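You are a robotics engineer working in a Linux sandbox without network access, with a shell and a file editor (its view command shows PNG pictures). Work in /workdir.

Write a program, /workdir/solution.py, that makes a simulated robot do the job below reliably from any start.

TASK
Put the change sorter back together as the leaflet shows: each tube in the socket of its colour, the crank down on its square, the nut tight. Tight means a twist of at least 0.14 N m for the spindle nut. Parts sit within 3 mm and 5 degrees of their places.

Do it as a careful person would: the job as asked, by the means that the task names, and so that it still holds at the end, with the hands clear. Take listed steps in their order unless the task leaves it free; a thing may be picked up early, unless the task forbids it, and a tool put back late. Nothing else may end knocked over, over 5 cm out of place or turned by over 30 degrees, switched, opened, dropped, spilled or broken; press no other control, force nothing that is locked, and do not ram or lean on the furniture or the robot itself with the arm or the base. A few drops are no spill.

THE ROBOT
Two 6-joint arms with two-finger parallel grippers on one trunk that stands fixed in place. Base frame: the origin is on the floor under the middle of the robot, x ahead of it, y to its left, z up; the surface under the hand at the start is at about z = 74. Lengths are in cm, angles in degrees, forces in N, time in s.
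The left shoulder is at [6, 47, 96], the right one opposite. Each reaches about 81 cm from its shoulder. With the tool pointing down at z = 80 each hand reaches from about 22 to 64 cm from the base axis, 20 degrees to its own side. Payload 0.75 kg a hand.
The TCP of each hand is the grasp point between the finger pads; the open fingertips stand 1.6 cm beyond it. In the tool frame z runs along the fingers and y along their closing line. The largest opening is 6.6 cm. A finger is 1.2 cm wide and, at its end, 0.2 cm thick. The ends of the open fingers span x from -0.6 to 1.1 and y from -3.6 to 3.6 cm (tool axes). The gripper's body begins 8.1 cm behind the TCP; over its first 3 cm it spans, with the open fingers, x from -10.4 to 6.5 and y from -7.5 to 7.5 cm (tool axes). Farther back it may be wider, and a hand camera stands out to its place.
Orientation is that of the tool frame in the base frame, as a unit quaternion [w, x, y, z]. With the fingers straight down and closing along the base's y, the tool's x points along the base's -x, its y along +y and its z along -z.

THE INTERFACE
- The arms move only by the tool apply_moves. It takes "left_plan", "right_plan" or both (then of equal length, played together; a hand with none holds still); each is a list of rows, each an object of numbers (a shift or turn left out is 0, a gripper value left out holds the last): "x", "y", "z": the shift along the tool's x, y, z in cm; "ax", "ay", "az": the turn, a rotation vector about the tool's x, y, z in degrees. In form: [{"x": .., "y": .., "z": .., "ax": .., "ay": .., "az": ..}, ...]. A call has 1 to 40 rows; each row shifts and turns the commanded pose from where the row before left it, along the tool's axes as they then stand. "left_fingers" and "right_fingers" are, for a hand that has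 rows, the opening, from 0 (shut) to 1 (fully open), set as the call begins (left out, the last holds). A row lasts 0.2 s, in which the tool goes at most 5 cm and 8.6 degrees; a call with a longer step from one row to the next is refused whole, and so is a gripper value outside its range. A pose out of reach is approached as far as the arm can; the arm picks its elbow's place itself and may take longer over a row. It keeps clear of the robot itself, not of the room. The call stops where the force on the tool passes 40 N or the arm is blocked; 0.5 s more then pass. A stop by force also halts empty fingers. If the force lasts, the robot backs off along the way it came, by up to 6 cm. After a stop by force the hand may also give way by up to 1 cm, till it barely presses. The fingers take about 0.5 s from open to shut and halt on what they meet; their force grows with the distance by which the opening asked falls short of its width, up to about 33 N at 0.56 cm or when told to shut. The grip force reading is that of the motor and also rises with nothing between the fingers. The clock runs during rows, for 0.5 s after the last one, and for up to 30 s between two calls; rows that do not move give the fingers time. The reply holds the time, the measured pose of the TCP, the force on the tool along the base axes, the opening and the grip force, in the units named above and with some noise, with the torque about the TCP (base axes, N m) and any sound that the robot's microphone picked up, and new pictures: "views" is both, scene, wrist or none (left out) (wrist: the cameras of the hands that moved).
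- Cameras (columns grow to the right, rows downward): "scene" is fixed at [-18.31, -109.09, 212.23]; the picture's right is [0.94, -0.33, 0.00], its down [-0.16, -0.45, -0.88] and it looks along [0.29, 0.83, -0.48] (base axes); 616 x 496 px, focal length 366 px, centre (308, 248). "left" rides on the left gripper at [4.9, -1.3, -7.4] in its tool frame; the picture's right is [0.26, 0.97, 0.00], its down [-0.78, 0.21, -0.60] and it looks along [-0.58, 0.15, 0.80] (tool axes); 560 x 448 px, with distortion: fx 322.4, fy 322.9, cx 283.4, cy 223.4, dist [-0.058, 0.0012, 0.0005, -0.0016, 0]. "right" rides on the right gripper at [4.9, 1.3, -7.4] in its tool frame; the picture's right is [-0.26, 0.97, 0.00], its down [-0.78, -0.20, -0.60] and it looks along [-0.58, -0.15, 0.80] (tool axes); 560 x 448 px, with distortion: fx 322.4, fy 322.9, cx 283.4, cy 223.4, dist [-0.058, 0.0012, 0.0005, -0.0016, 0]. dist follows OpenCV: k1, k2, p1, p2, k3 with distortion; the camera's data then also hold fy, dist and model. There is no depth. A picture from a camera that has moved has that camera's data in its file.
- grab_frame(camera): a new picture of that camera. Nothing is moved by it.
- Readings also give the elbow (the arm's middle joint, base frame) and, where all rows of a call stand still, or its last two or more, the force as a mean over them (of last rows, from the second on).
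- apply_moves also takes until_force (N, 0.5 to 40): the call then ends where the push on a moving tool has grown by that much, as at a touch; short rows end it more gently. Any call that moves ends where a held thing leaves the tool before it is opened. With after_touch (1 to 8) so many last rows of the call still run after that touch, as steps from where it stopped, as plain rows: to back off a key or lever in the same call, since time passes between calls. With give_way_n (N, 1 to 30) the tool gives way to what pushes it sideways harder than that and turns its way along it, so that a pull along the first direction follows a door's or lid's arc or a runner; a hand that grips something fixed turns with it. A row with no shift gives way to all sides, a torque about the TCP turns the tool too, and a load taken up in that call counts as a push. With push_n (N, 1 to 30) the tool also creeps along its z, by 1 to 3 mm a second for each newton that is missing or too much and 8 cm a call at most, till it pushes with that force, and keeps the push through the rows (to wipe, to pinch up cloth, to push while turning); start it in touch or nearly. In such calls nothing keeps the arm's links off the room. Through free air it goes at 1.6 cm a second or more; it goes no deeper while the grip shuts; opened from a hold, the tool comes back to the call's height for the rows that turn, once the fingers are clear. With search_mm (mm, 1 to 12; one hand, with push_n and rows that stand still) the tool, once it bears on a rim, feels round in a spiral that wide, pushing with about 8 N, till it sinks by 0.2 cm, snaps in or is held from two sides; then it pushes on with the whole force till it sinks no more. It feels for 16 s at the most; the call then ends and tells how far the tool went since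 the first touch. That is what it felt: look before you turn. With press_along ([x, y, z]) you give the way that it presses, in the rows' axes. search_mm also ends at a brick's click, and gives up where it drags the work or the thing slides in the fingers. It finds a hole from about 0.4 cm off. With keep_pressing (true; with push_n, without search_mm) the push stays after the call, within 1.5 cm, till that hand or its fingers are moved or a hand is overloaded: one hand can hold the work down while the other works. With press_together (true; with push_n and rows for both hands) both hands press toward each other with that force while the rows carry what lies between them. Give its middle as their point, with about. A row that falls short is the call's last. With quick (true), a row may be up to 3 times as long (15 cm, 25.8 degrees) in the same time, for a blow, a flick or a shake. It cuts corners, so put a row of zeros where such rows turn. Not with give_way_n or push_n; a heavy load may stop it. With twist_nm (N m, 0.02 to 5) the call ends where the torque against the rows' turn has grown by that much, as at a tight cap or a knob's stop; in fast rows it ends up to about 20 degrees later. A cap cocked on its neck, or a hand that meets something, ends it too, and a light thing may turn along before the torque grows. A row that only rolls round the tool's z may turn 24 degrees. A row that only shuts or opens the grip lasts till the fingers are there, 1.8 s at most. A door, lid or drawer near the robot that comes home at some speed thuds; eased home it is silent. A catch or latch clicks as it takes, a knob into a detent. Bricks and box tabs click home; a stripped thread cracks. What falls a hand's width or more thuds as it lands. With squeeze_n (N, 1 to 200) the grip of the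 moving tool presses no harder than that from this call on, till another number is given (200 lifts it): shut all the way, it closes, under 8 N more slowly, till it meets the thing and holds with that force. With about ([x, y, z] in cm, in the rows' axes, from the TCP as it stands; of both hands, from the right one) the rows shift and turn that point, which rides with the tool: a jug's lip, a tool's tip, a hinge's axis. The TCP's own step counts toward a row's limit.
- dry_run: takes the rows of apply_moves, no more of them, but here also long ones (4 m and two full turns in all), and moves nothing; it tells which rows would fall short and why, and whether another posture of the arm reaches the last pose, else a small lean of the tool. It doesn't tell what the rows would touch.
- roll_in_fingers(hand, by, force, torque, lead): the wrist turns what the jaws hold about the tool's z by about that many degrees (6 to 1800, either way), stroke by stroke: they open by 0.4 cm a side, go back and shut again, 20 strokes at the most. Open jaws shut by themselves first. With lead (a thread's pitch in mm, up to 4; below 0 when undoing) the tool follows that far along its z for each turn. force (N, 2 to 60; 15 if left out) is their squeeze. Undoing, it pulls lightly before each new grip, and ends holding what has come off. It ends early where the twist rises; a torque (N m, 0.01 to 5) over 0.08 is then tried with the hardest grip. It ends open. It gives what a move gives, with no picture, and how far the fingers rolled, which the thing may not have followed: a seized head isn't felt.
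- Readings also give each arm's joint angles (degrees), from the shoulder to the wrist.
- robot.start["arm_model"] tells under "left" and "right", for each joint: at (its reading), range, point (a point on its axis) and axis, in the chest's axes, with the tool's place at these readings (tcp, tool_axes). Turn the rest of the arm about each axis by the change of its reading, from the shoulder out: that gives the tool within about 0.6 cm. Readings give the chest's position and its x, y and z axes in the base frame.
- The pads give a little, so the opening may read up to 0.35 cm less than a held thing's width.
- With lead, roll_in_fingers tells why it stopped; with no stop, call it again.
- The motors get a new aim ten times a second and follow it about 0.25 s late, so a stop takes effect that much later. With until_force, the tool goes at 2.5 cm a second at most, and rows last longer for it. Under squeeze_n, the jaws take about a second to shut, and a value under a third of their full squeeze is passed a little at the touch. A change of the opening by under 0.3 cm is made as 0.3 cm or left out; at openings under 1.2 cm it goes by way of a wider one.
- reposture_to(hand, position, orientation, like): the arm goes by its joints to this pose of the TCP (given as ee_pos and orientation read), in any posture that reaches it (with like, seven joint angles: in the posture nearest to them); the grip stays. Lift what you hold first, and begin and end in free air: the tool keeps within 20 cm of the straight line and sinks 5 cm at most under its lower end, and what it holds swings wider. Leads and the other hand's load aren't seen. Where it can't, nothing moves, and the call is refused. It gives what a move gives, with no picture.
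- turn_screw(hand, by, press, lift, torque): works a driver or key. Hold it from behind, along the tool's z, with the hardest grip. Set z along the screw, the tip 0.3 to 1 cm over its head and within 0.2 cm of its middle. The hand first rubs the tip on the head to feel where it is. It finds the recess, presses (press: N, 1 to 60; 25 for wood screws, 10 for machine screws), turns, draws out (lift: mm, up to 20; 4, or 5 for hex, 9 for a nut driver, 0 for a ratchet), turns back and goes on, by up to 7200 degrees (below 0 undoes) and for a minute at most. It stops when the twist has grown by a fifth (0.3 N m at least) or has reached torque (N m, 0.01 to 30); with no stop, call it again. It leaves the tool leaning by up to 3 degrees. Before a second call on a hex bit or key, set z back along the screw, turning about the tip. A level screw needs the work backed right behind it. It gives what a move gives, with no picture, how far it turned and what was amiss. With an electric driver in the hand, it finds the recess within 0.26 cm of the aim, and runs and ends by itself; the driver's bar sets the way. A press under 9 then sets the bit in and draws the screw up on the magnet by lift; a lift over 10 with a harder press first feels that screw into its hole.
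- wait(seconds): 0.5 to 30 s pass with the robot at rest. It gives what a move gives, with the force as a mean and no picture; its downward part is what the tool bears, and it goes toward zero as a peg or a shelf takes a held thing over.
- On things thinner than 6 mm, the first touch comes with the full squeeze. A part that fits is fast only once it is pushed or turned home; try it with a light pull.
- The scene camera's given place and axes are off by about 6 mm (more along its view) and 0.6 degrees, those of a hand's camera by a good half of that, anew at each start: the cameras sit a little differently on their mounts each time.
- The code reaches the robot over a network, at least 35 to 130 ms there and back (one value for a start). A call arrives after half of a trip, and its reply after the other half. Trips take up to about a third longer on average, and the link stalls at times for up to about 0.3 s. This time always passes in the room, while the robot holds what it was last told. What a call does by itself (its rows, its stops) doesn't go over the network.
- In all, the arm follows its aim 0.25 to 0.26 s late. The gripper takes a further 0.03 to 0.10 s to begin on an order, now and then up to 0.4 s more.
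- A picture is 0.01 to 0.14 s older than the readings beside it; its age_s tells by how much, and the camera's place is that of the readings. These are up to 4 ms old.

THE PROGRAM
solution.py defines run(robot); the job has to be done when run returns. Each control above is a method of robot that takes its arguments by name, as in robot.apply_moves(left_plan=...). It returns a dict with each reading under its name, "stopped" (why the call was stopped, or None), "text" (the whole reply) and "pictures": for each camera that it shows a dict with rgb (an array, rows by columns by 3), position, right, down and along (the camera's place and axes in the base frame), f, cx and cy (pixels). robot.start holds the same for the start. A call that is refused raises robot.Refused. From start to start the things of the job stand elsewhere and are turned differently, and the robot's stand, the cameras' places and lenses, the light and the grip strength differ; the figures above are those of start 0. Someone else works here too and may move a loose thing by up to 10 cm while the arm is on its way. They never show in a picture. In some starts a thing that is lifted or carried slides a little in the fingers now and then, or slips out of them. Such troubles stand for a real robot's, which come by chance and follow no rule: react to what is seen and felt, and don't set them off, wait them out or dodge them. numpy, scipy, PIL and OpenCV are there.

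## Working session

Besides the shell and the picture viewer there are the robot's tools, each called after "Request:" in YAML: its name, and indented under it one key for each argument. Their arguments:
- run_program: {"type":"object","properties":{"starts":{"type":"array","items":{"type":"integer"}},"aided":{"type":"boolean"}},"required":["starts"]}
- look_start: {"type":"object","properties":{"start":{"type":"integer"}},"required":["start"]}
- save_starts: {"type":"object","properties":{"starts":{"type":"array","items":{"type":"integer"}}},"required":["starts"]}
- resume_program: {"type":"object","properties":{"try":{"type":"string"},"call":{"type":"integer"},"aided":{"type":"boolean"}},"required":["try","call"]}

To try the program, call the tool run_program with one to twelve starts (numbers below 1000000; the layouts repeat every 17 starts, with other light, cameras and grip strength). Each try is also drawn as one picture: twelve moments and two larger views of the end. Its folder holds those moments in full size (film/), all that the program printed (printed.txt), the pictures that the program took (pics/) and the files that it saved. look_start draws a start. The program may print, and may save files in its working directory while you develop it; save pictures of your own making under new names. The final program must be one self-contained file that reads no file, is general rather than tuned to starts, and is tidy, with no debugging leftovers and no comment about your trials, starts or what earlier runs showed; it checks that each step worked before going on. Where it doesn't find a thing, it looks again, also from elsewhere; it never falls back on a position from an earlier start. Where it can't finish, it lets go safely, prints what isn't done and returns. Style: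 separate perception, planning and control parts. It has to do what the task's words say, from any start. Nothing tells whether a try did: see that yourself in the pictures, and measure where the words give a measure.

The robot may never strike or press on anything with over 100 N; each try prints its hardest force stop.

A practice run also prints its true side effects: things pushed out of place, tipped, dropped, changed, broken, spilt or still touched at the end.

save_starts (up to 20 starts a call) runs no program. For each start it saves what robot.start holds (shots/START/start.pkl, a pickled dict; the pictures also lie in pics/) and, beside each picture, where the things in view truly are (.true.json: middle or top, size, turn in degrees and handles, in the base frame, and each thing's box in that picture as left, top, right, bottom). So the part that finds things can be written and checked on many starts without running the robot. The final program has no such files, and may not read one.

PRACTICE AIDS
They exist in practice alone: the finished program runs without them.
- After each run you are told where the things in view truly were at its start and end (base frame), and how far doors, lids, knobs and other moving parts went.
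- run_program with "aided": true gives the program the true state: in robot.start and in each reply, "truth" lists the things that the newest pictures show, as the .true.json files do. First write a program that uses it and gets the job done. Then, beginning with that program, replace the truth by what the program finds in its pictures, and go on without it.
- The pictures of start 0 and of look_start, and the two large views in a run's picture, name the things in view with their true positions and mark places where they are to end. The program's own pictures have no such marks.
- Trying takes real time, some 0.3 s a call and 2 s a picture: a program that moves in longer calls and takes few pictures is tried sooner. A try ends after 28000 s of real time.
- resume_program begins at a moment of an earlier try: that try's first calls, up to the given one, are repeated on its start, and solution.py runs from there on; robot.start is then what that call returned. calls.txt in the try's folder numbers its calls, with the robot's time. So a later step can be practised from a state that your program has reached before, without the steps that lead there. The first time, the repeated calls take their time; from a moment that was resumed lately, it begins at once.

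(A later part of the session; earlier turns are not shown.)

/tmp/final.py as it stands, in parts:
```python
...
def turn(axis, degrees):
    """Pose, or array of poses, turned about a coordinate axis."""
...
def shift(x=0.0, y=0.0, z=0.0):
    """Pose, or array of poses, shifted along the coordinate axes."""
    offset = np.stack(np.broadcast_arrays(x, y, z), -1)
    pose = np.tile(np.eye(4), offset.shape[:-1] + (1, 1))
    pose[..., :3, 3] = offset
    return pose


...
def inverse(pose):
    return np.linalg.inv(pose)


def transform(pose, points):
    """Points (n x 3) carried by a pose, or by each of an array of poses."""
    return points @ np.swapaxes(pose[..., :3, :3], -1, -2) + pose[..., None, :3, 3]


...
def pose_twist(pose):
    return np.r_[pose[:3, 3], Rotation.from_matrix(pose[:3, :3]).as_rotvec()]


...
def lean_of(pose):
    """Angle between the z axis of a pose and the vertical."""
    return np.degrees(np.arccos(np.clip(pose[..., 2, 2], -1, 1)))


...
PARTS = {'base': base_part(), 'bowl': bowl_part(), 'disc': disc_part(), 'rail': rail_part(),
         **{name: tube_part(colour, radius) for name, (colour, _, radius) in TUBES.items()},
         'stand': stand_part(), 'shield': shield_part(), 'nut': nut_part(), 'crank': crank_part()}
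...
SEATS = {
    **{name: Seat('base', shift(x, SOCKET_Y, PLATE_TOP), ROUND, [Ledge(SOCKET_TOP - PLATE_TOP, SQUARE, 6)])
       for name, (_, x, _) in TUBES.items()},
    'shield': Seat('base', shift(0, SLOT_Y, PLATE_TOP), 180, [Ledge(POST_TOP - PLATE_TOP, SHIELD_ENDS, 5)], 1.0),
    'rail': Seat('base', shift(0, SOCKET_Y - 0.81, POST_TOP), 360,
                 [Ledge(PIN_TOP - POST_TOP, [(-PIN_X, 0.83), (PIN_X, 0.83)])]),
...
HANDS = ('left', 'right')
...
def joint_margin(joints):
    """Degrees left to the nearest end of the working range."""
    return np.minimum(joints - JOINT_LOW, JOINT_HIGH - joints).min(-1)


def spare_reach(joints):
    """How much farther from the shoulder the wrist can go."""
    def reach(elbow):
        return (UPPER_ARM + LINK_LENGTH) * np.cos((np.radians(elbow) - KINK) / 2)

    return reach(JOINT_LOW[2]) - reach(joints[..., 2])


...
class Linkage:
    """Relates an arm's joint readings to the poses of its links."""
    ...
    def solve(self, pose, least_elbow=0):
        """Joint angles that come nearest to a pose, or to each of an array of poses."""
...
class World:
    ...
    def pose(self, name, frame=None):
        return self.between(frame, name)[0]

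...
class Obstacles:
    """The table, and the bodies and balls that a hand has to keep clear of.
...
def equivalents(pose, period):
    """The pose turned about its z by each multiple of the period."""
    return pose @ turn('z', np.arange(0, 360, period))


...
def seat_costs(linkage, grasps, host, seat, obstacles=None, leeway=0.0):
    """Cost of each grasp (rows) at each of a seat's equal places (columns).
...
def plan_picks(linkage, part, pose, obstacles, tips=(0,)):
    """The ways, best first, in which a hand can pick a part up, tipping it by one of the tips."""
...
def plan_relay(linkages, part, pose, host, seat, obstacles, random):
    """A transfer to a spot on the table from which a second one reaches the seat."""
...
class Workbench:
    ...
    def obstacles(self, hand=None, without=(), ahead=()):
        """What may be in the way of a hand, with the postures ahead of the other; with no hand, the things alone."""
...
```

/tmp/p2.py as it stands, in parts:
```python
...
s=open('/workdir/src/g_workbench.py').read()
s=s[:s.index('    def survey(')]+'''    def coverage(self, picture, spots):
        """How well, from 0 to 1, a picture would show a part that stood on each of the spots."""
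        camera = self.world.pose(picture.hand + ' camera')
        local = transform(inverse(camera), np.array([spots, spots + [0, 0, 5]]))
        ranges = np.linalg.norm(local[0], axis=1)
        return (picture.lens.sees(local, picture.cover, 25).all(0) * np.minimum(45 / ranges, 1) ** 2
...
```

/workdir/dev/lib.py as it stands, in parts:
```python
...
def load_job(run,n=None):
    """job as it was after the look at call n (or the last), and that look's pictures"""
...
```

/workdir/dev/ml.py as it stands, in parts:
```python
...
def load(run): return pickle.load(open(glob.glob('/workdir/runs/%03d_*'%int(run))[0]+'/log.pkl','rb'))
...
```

View /workdir/v/a.png

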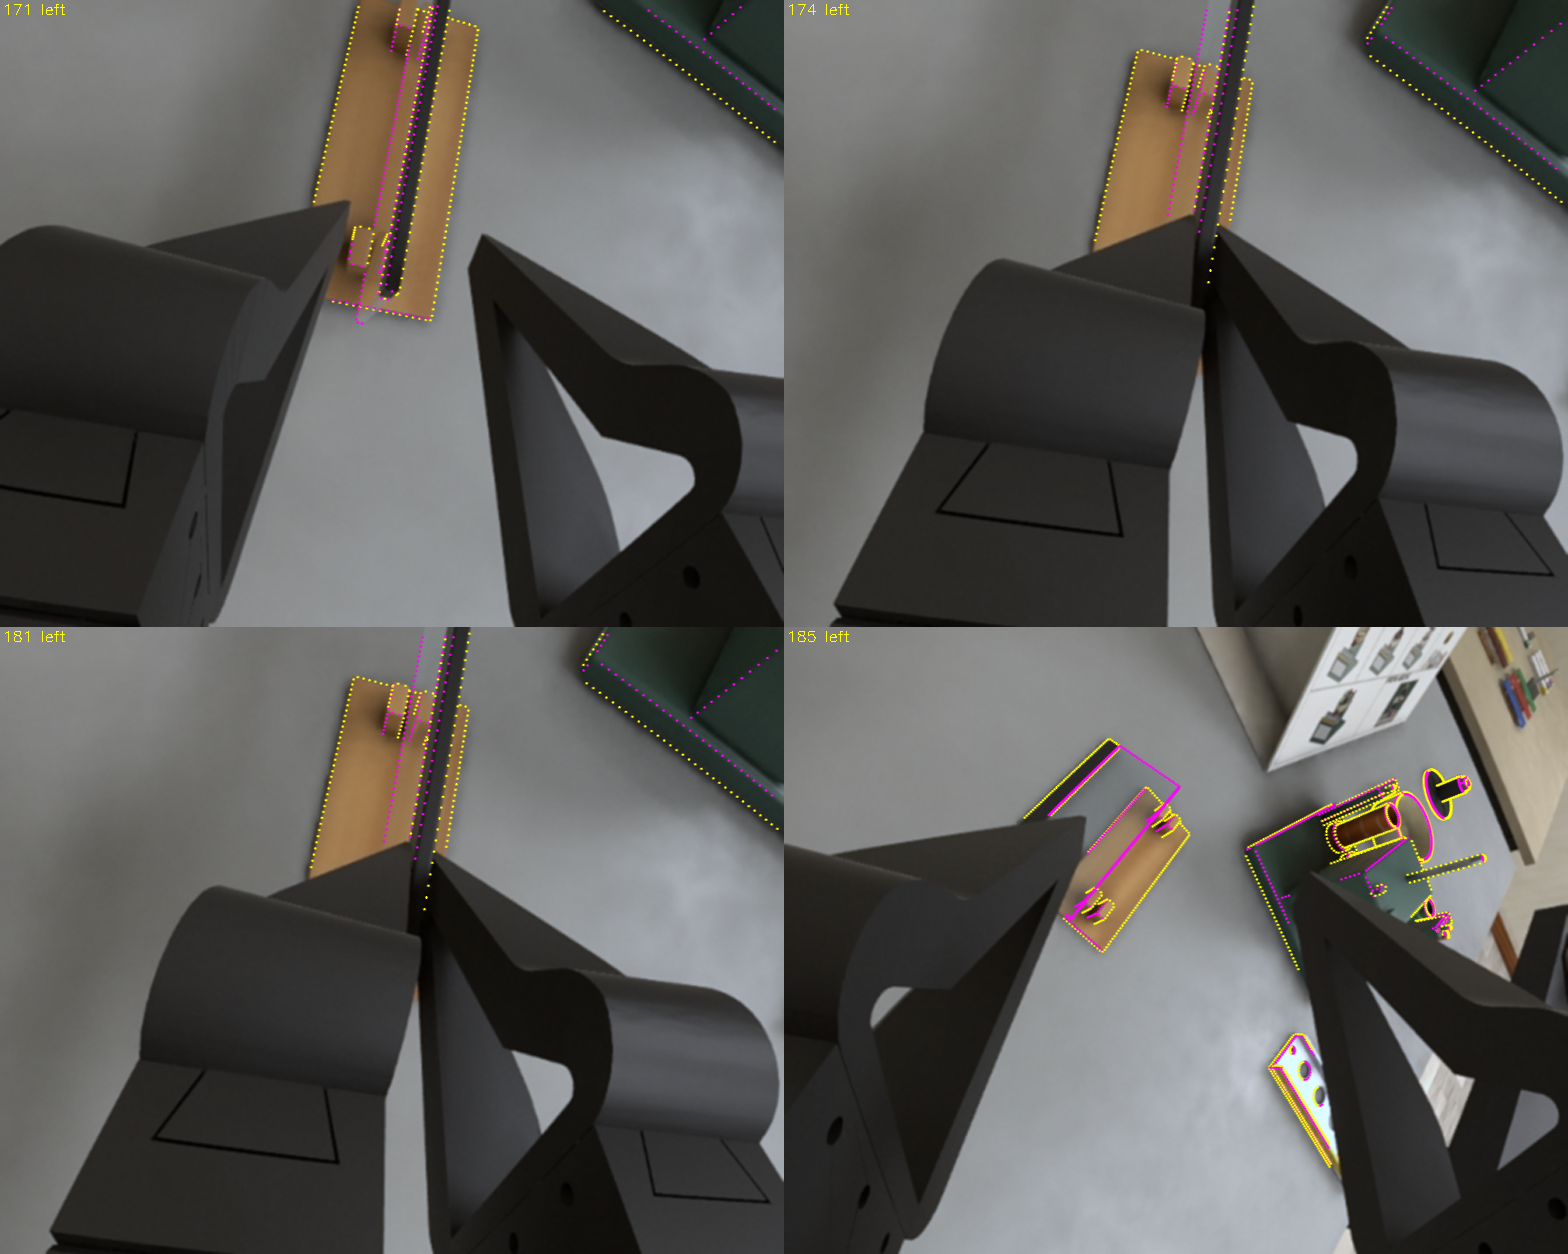

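```bash
cd /workdir; for d in runs/03[1-9]* runs/04*; do [ -f $d/log.txt ] && awk -v d=$(basename $d) '/ pick /{p=$4" "$5; t=$2} /left the tool/{print d, p, "after", $2-t, "s", $0}' $d/log.txt | cut -c1-130; done; ls -d runs/03[1-9]* runs/04* | wc -l; grep -H "found shield\|DROP shield\|DEFEAT" runs/0[34]*/log.txt | cut -c1-160
```

```text
031_start51 nut left after 399 s 403  942 stroke cut short the left arm was stopped (stopped in row 5 (left hand): the held thing 
031_start55 nut right after 254 s 343  767 stroke cut short the right arm was stopped (stopped in row 6 (right hand): the held thi
031_start55 nut right after 278 s 353  791 stroke cut short the right arm was stopped (stopped in row 5 (right hand): the held thi
031_start55 nut right after 288 s 359  801 stroke cut short the right arm was stopped (stopped in row 6 (right hand): the held thi
031_start57 nut right after 246 s 341  776 stroke cut short the right arm was stopped (stopped in row 14 (right hand): the held th
031_start57 nut right after 259 s 347  789 trouble the right arm was stopped (stopped in row 3 (right hand): the held thing left t
031_start57 nut right after 438 s 427  968 stroke cut short the right arm was stopped (stopped in row 12 (right hand): the held th
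031_start60 nut right after 403 s 403  993 stroke cut short the left arm was stopped (stopped in row 3 (left hand): the held thing
031_start60 nut right after 444 s 426 1034 stroke cut short the left arm was stopped (stopped in row 4 (left hand): the held thing
031_start62 crank right after 22 s 258  545 trouble the right arm was stopped (stopped in row 9 (right hand): the held thing left 
032_start48 nut right after 36 s 268  564 trouble the right arm was stopped (stopped in row 5 (right hand): the held thing left th
035_start56 shield left after 22 s 117  278 trouble the left arm was stopped (stopped in row 6 (left hand): the held thing left th
035_start61 shield left after 32 s 124  297 trouble the left arm was stopped (stopped in row 6 (left hand): the held thing left th
035_start68 quarter tube after 33 s  31   82 trouble the left arm was stopped (stopped in row 9 (left hand): the held thing left t
035_start70 bowl right after 18 s 164  355 trouble the right arm was stopped (stopped in row 7 (right hand): the held thing left t
035_start70 nut right after 68 s 442 1085 trouble in seat the right arm was stopped (stopped in row 9 (right hand): the held thing
035_start70 nut right after 69 s 487 1212 trouble in seat the right arm was stopped (stopped in row 8 (right hand): the held thing
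035_start74 nut left after 859 s 626 1383 trouble the left arm was stopped (stopped in row 3 (left hand): the held thing left the 
035_start81 shield left after 20 s 137  334 trouble the left arm was stopped (stopped in row 6 (left hand): the held thing left th
036_start106 dime tube after 38 s 111  260 trouble the left arm was stopped (stopped in row 5 (left hand): the held thing left the
036_start106 disc right after 19 s 319  757 trouble the right arm was stopped (stopped in row 7 (right hand): the held thing left 
037_start319 shield left after 22 s 140  362 trouble the left arm was stopped (stopped in row 6 (left hand): the held thing left t
037_start319 nut right after 44 s 309  786 trouble the right arm was stopped (stopped in row 6 (right hand): the held thing left t
037_start320 rail left after 18 s 150  332 trouble the left arm was stopped (stopped in row 5 (left hand): the held thing left the
038_start331 rail right after 16 s 143  309 trouble the right arm was stopped (stopped in row 6 (right hand): the held thing left 
038_start332 nut right after 47 s 283  692 trouble the right arm was stopped (stopped in row 7 (right hand): the held thing left t
038_start332 nut right after 387 s 458 1104 trouble in seat the right arm was stopped (stopped in row 7 (right hand): the held thi
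038_start337 nut right after 82 s 303  682 trouble in seat the right arm was stopped (stopped in row 5 (right hand): the held thin
041_start340 rail left after 25 s 157  354 trouble the left arm was stopped (stopped in row 36 (left hand): the held thing left th
041_start341 shield left after 24 s 176  445 trouble the left arm was stopped (stopped in row 5 (left hand): the held thing left t
68
runs/036_start102/log.txt:214  544 DROP shield [45.62 15.65 86.99] 0.00
runs/036_start102/log.txt:225  574 found shield table [47.23 15.81 -0.26] z [0.99 0.1  0.06] yaw 95.50 1.72
runs/036_start102/log.txt:225  574 DEFEAT shield no grasp for the shield
runs/036_start102/log.txt:403 1364 DEFEAT disc not found: disc
runs/036_start105/log.txt:242  578 DROP shield [58.71 30.18 84.8 ] 0.00
runs/036_start105/log.txt:260  680 found shield table [60.44 35.36  2.98] z [-0.9  -0.27 -0.35] yaw -73.83 2.26
runs/036_start105/log.txt:260  680 DEFEAT shield no grasp for the shield
runs/036_start106/log.txt:122  287 DEFEAT dime tube no grasp for the dime tube
runs/036_start106/log.txt:181  427 DROP shield [58.12 29.04 87.02] 0.00
runs/036_start106/log.txt:190  450 found shield table [57.99 29.52  0.29] z [0.05 0.03 1.  ] yaw -58.78 1.73
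runs/037_start313/log.txt:110  478 DEFEAT quarter tube not found: base, quarter tube, stand, shield, rail
runs/037_start318/log.txt:336 1068 DEFEAT disc not found: disc
runs/037_start319/log.txt:149  387 found shield stand [57.06 30.69  0.36] z [-0.05  0.01  1.  ] yaw 78.28 1.37
runs/038_start332/log.txt:853 1884 DEFEAT nut the nut could not be fitted
runs/041_start341/log.txt:185  467 found shield table [71.15 20.57  2.62] z [ 0.9   0.25 -0.34] yaw 105.68 1.37
runs/041_start341/log.txt:185  467 DEFEAT shield no grasp for the shield
runs/041_start346/log.txt: 61  138 DEFEAT nickel tube no grasp for the nickel tube
```

```bash
cd /workdir/dev; cat > t_tmp.py <<'E'
from lib import *
j,p=load_job('041_start346',61)
w=j.world;name='nickel tube';print(w.pose(name)[:3,3], w.linkages['left'].errors)
ob=j.bench.obstacles(without=[name]);L=w.linkages['left'];part=PARTS[name]
for o in (None,ob):
    pk=plan_picks(L,part,w.pose(name),o);print(len(pk),[(round(k.cost,1),round(180-lean_of(k.grasp.pose))) for k in pk[:8]])
pk=plan_picks(L,part._replace(grasps=part.righting.grasps),w.pose(name),ob);print(len(pk),[(round(k.cost,1),round(180-lean_of(k.grasp.pose))) for k in pk[:8]])
g=[g for g in part.grasps if round(180-lean_of(g.pose))>=50]
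for gg in g:
    tools=equivalents(w.pose(name),15)@gg.pose
    q=L.solve(np.array([tools,tools@shift(z=-2.5),tools@shift(z=-7),shift(z=4)@tools]))
    m=np.minimum(joint_margin(q),2*spare_reach(q)).min(0);i=m.argmax();print(round(180-lean_of(gg.pose)),m[i],q[0,i],q[2,i])
print(j.bench.front)
import time;t=time.time()
print(plan_relay(w.linkages.values(),part,w.pose(name),w.pose('base'),SEATS[name],ob,j.bench.random)[:2],time.time()-t)
E
python3 t_tmp.py; grep -h "nickel" ../runs/038_start329/log.txt | head -5
```

```text
[80.28 30.61 73.88] [[ 1.63 -0.08  0.49 -3.92 -0.23  1.43]
 [ 0.   -0.03 -0.5  -0.09 -0.32  0.  ]
 [ 0.01  0.1   0.13  0.11  0.13  0.04]]
0 []
0 []
0 []
70 -1.413603052259873 [ -8.24  71.41  42.65 -92.67  21.98 -76.09] [  -5.36   54.95   72.53 -116.81   28.68  -47.88]
65 -1.158142468672935 [ -8.51  71.16  39.71 -71.13  21.66 -97.4 ] [  -5.8    53.56   70.25 -101.32   24.02  -63.44]
60 0.11302662638428274 [-17.93  69.89  39.08  54.48  18.68 120.95] [-19.79  51.45  69.76  94.16  15.8   78.77]
55 -1.9230767080550635 [-17.67  71.92  31.84  35.58  25.93 139.89] [-19.36  51.62  64.95  61.07  17.56 112.01]
50 -6.0613887737028165 [ -13.43   73.67   25.48   -0.8    31.19 -175.53] [ -13.13   51.23   61.67   -4.99   17.52 -170.88]
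50 -5.094147139213661 [-13.44  75.09  22.11  -0.54  33.12   4.16] [-13.14  51.46  60.71  -4.61  18.24   8.72]
55 -0.05975247939464623 [-13.38  70.06  35.13  -3.74  20.23   7.44] [-13.05  50.2   67.24 -17.15   8.3   21.29]
60 -0.11615754760934749 [-17.88  70.12  38.05  52.6   19.18 -57.06] [-19.73  51.43  69.2   92.1   15.77 -99.06]
65 -0.8299792272154605 [-18.12  69.33  42.93  80.86  15.53 -85.26] [ -20.13   52.     72.88  120.83   18.87 -127.93]
70 -1.3047708383396923 [ -8.29  71.3   42.25 -91.44  21.89 102.56] [  -5.42   54.73   72.3  -116.15   28.41  131.34]
70 -1.4136030522598872 [ -8.24  71.41  42.65 -92.67  21.98 -76.09] [  -5.36   54.95   72.53 -116.81   28.68  -47.88]
65 -1.1581424686729633 [ -8.51  71.16  39.71 -71.13  21.66 -97.4 ] [  -5.8    53.56   70.25 -101.32   24.02  -63.44]
60 0.11302662638428274 [-17.93  69.89  39.08  54.48  18.68 120.95] [-19.79  51.45  69.76  94.16  15.8   78.77]
55 -1.9230767080550635 [-17.67  71.92  31.84  35.58  25.93 139.89] [-19.36  51.62  64.95  61.07  17.56 112.01]
50 -6.061388773702845 [ -13.43   73.67   25.48   -0.8    31.19 -175.53] [ -13.13   51.23   61.67   -4.99   17.52 -170.88]
50 -5.094147139213661 [-13.44  75.09  22.11  -0.54  33.12   4.16] [-13.14  51.46  60.71  -4.61  18.24   8.72]
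55 -0.05975247939467465 [-13.38  70.06  35.13  -3.74  20.23   7.44] [-13.05  50.2   67.24 -17.15   8.3   21.29]
60 -0.11615754760934749 [-17.88  70.12  38.05  52.6   19.18 -57.06] [-19.73  51.43  69.2   92.1   15.77 -99.06]
65 -0.8299792272154889 [-18.12  69.33  42.93  80.86  15.53 -85.26] [ -20.13   52.     72.88  120.83   18.87 -127.93]
70 -1.3047708383397065 [ -8.29  71.3   42.25 -91.44  21.89 102.56] [  -5.42   54.73   72.3  -116.15   28.41  131.34]
37.366854387710255
(inf, None) 12.263782262802124
 61  142 pick nickel tube left 10.18 lean 60 tip 0 base
 69  170 grip nickel tube 2.50 2.60 [0.23 -0.00 0.02 | 0.0 0.3 0.0]
 71  173 station nickel tube base left 2.56 0.00
 77  199 CHECKPOINT hover nickel tube
 78  201 aimed nickel tube [-0.15 0.19 1.60 | 3.8 4.7 -0.2]
```

```bash
cd /workdir/dev; pkill -f t_syn.py; grep -c . ../v/syn.txt; grep NONE ../v/syn.txt | cut -c1-420; cat > t_map.py <<'E'
from lib import *
LK=[Linkage(h) for h in HANDS]
def costs(T):
    W={'base':T};out=[]
    for n,seat in SEATS.items():
        ob=Obstacles(74,[(PARTS[k].shape,U) for k,U in W.items()])
        c=[(seat_costs(L,PARTS[n].grasps,W[seat.host],seat,ob)[0].min(1)+[g.cost for g in PARTS[n].grasps]).min() for L in LK]
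        out.append(min(c));W[n]=W[seat.host]@seat.pose
    return np.array(out)
if __name__=='__main__':
  for x,y in eval(sys.argv[1]):
    for yaw in eval(sys.argv[2]):
        t=time.time();print(x,y,yaw,costs(shift(x,y,74)@turn('z',yaw)).round(),'%.0fs'%(time.time()-t),flush=True)
E
(timeout 550 python3 t_map.py "[(50,0),(44,0)]" "range(15,100,15)" > /tmp/m1.txt &  timeout 550 python3 t_map.py "[(56,0),(50,7),(50,14)]" "range(30,160,20)" > /tmp/m2.txt; wait); cat /tmp/m1.txt /tmp/m2.txt
```

```text
24
10 (43 5 -93) f23 | qua l 6 | dim l 1 | nic(81,32,165) NONE!!! | pen l 4 | shi l 1 | rai l 1 | bow r 3 | dis r 3 | cra Rr(37,-24) r 4 | nut Rr(31,-10) l 12  85s
12 (50 -2 65) f29 | qua(40,34,150) Rl(44,36) Rl(44,36) Rl(42,42) Rl(40,34) NONE!!! | dim Rl(32,-10) r 2 | nic Rl(32,-18) r 8 | pen Rl(32,-14) r 7 | shi lP 8 | rai Rr(40,-42) r 3 | bow r 2 | dis r 3 | cra r 4 | nut r 15  215s
16 (50 -1 125) f29 | qua l 2 | dim l 10 | nic(40,16,180) Rl(34,18) Rl(38,18) Rl(34,18) Rl(40,16) NONE!!! | pen(36,18,180) Rl(36,16) Rl(48,36) Rl(48,42) Rl(36,18) NONE!!! | shi l 5 | rai l 3 | bow r 3 | dis r 2 | cra r 4 | nut r 14  307s
25 (54 -6 132) f25 | qua l 4 | dim(34,22,-30) Rl(30,16) Rl(34,14) Rl(32,20) Rl(34,22) NONE!!! | nic(36,20,90) Rl(28,10) Rl(38,22) Rl(30,16) Rl(36,20) NONE!!! | pen(38,16,180) Rl(34,22) Rl(38,30) Rl(38,34) Rl(38,16) NONE!!! | shi l 6 | rai l 4 | bow r 2 | dis r 2 | cra r 4 | nut r 14  315s
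29 (49 2 -86) f28 | qua r 3 | dim l 1 | nic(83,33,-13) NONE!!! | pen l 4 | shi l 2 | rai l 2 | bow r 4 | dis r 3 | cra r 5 | nut l 17  66s
50 0 15 [ 5.  1.  3.  5.  2.  2.  2.  2.  3. 14.] 7s
50 0 30 [ 6.  1.  3.  5.  3.  2.  2.  2.  3. 15.] 6s
50 0 45 [ 7.  1.  5.  5.  3.  2.  2.  2.  3. 14.] 6s
50 0 60 [inf  2.  7.  6.  4.  3.  2.  2.  3. 14.] 5s
50 0 75 [inf  3. inf inf  6.  4.  2.  2.  4. 15.] 6s
50 0 90 [ 6.  6. inf inf 11.  8.  2.  2.  4. 15.] 6s
44 0 15 [ 5.  1.  3.  4.  2.  1.  1.  2.  3. 12.] 9s
44 0 30 [ 5.  1.  3.  4.  2.  1.  1.  2.  2. 12.] 9s
44 0 45 [ 6.  1.  3.  5.  2.  1.  1.  2.  2. 12.] 9s
44 0 60 [ 7.  1.  4.  5.  3.  2.  1.  2.  2. 12.] 9s
44 0 75 [ 5.  1.  7.  6.  3.  3.  1.  2.  3. 12.] 9s
44 0 90 [ 2.  2. inf inf  5.  4.  1.  2.  3. 12.] 9s
56 0 30 [ 8.  2.  5.  6.  4.  3.  3.  3.  4. 18.] 4s
56 0 50 [inf  3. inf 10.  5.  4.  3.  3.  4. 19.] 4s
56 0 70 [inf  6. inf inf  8.  6.  3.  3.  4. 19.] 3s
56 0 90 [inf inf inf inf inf inf  3.  3.  6. 18.] 3s
56 0 110 [ 6. inf inf inf  9.  6.  3.  3.  4. 18.] 3s
56 0 130 [ 3. inf inf inf  6.  4.  3.  3.  4. 18.] 3s
56 0 150 [ 2.  7. inf inf  5.  3.  3.  3.  4. 19.] 3s
50 7 30 [ 7.  2.  4.  6.  4.  3.  1.  2.  2. 11.] 7s
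50 7 50 [inf  3.  9.  8.  5.  3.  1.  2.  2. 11.] 6s
50 7 70 [ 9.  5. inf inf  7.  5.  1.  2.  2. 11.] 6s
50 7 90 [ 3. inf inf inf  7.  5.  1.  2.  3. 12.] 7s
50 7 110 [ 1. inf inf inf  4.  3.  1.  2.  3. 12.] 7s
50 7 130 [ 1.  5. inf inf  3.  2.  1.  2.  2. 12.] 6s
50 7 150 [ 1.  4.  6.  9.  2.  1.  2.  2.  3. 13.] 6s
50 14 30 [inf  3.  9. inf  6.  4.  1.  1.  2.  9.] 7s
50 14 50 [ 9.  6. inf inf  7.  5.  1.  1.  2.  9.] 7s
50 14 70 [ 5. 12. inf inf inf  8.  1.  1.  2.  9.] 7s
50 14 90 [ 1. inf inf inf  5.  3.  1.  1.  2.  9.] 7s
50 14 110 [ 1.  6. inf inf  3.  2.  1.  1.  2. 10.] 7s
50 14 130 [ 1.  4.  6.  8.  2.  1.  1.  1.  2. 10.] 7s
50 14 150 [ 1.  2.  4.  5.  2.  1.  1.  1.  2. 10.] 7s
```

```bash
cd /workdir/dev; cat > slides.py <<'E'
from lib import *
# usage: slides.py runprefix : how far held parts moved in the fingers from look to look
for d in sorted(glob.glob('/workdir/runs/%s*'%sys.argv[1])):
    if not os.path.exists(d+'/rec.pkl'): continue
    prev={};out=[]
    with open(d+'/rec.pkl','rb') as f:
        while True:
            try: x=pickle.load(f)
            except Exception: break
            if x[0]=='note' and x[1]=='look':
                w=x[2]['state']['world'];now={n:(h,w['poses'][n]) for n,h in w['holders'].items() if h in HANDS and n in PARTS}
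                for n,(h,T) in now.items():
                    if n in prev and prev[n][0]==h:
                        D=T@inverse(prev[n][1]);t=pose_twist(shift(z=-.7)@D@shift(z=.7))
                        if np.linalg.norm(t[:3])>.3 or abs(np.degrees(t[4]))>5: out.append('%s@%d(%.1f %.1f %.0f)'%(n[:4],x[2]['n'],t[0],t[2],np.degrees(t[4])))
                    elif n=='shield': G=inverse(T);out.append('[shield x %.1f lean %.0f]'%(transform(G,np.array([[0,0,.5]]))[0,0],180-lean_of(G)))
                prev=now
    print(d[-12:],*out,flush=True)
E
python3 slides.py 041; python3 slides.py 03[578]
```

```text
041_start340 [shield x 0.1 lean 0] nut@296(-0.1 0.5 0)
041_start341 nick@112(0.2 0.3 -1) nick@114(0.3 0.1 0) [shield x 5.6 lean 45]
041_start342 [shield x 0.0 lean 10] nut@279(-0.0 0.3 -0)
041_start343 [shield x 0.2 lean 20] bowl@174(-0.1 -0.6 -2)
041_start344 [shield x -0.0 lean 10]
041_start345 [shield x -0.1 lean 26] bowl@230(0.0 -0.1 5) disc@272(0.3 -0.5 -2) nut@330(-0.4 0.0 0)
041_start346
041_start347 [shield x 0.0 lean 20]
041_start348 [shield x 4.3 lean 47]
041_start349 [shield x 0.0 lean 25] bowl@202(0.2 0.3 -0)
041_start350 [shield x 0.0 lean 25] nut@290(-0.0 0.3 -1)
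041_start351 nick@83(-0.1 0.1 5) [shield x 0.0 lean 20] bowl@229(-0.6 -0.8 5) bowl@234(0.4 0.4 -4)
/035_start56
/035_start61 nick@84(-0.0 0.0 5) [shield x -0.0 lean 25]
/035_start68
037_start313
```

```bash
cd /workdir; ls runs/035_start56 runs/035_start61 runs/035_start81 runs/036_start105 | head -80; ls runs | grep -v "_start" ; for d in runs/036*; do echo $d; done; grep -h "shield" runs/035_start{56,61,81}/log.txt | cut -c1-150; cat dev/t_fall.py | head -50
```

```text
runs/035_start56:
calls.txt
cp_107.pkl
cp_17.pkl
cp_32.pkl
cp_40.pkl
cp_54.pkl
cp_61.pkl
cp_76.pkl
cp_83.pkl
cp_99.pkl
film.png
final_state.pkl
log.txt
looks.txt
printed.txt
rec.pkl
solution.py

runs/035_start61:
calls.txt
cp_103.pkl
cp_111.pkl
cp_17.pkl
cp_32.pkl
cp_40.pkl
cp_56.pkl
cp_64.pkl
cp_80.pkl
cp_88.pkl
film.png
final_state.pkl
log.txt
looks.txt
printed.txt
rec.pkl
solution.py

runs/035_start81:
calls.txt
cp_106.pkl
cp_120.pkl
cp_127.pkl
cp_17.pkl
cp_31.pkl
cp_50.pkl
cp_58.pkl
cp_74.pkl
cp_82.pkl
cp_98.pkl
film.png
final_state.pkl
log.txt
looks.txt
printed.txt
solution.py

runs/036_start105:
calls.txt
cp_100.pkl
cp_119.pkl
cp_136.pkl
cp_156.pkl
cp_164.pkl
cp_17.pkl
cp_202.pkl
cp_220.pkl
cp_228.pkl
cp_260.pkl
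cp_306.pkl
cp_313.pkl
cp_32.pkl
cp_347.pkl
cp_373.pkl
cp_40.pkl
cp_409.pkl
cp_421.pkl
cp_459.pkl
cp_478.pkl
cp_486.pkl
runs/036_start102
runs/036_start104
runs/036_start105
runs/036_start106
107  256 pick shield left 2.74 lean 25 tip 0 base
115  275 grip shield 0.32 0.40 [-0.03 0.00 -0.01 | -0.0 0.1 0.0]
118  278 lose shield
195  502 UNDONE ['shield', 'rail', 'bowl', 'disc', 'crank', 'nut']
111  265 pick shield left 2.57 lean 25 tip 0 base
119  286 grip shield 0.32 0.40 [-0.07 -0.00 -0.04 | 0.0 -0.0 -0.0]
121  288 station shield base left 1.58 0.00
125  298 lose shield
202  512 UNDONE ['shield', 'rail', 'bowl', 'disc', 'crank', 'nut']
127  314 pick shield left 1.96 lean 10 tip 0 base
135  332 grip shield 0.29 0.40 [0.01 0.00 -0.05 | -0.0 -0.2 -0.0]
138  335 lose shield
215  555 UNDONE ['shield', 'rail', 'bowl', 'disc', 'crank', 'nut']
from lib import *
LK=[Linkage(h) for h in HANDS];rng=np.random.default_rng(0)
def scene(s,name):
    W=layout(s);W.pop('leaflet',None);home=W[name]
    for n in SEATS:
        if n==name: break
        W[n]=W[SEATS[n].host]@SEATS[n].pose
    return W,home,Obstacles(74,[(PARTS[k].shape,T) for k,T in W.items() if k!=name]+[(Workbench.LEAFLET,shift(z=74)),(PLINTH,np.eye(4))])
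def fallen(s,name,roll):
    W,home,ob=scene(s,name);sh=PARTS[name].shape
    while True:
        xy=home[:2,3]+rng.uniform(0,1)*(W['base'][:2,3]-home[:2,3])+rng.normal(0,5,2)
        T=shift(*xy,74)@turn('z',rng.uniform(0,360))@sh.resting([roll])[0]
        P=transform(T,sh.samples)
        if Obstacles(0,ob.bodies).clearance(P,0)>0 and P[:,0].min()>20: return W,T,ob
if __name__=='__main__':
  for name,roll in eval(sys.argv[1]):
    o=[];t=time.time()
    for s in list(range(17))*int(sys.argv[2]):
        W,T,ob=fallen(s,name,roll);seat=SEATS[name];task=(LK,PARTS[name],T,W[seat.host],seat,ob)
        d=plan_transfer(*task);r=plan_righting(LK,PARTS[name]._replace(grasps=[*PARTS[name].grasps,*PARTS[name].righting.grasps]),T,ob,rng)
        o.append((d.cost,r.cost*(-1 if r.hand and lean_of(r.seat.stance)>60 else 1)))
    o=np.array(o);print(name,roll,'direct %.2f right %.2f any %.2f'%(*np.isfinite(o).mean(0),np.isfinite(o).any(1).mean()),np.round(o.T,0),'%.1fs'%((time.time()-t)/len(o)),flush=True)
```

```bash
cd /workdir; python3 - <<'E'
import cv2,numpy as np
ims=[cv2.imread(f'runs/{r}/film.png') for r in ('035_start56','035_start61','035_start81')]
print([i.shape for i in ims])
h=ims[0].shape[0]
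cv2.imwrite('v/a.png',np.vstack([i[int(h*.55):] for i in ims]))
E
```

```text
[(1000, 1280, 3), (1000, 1280, 3), (1000, 1280, 3)]
```

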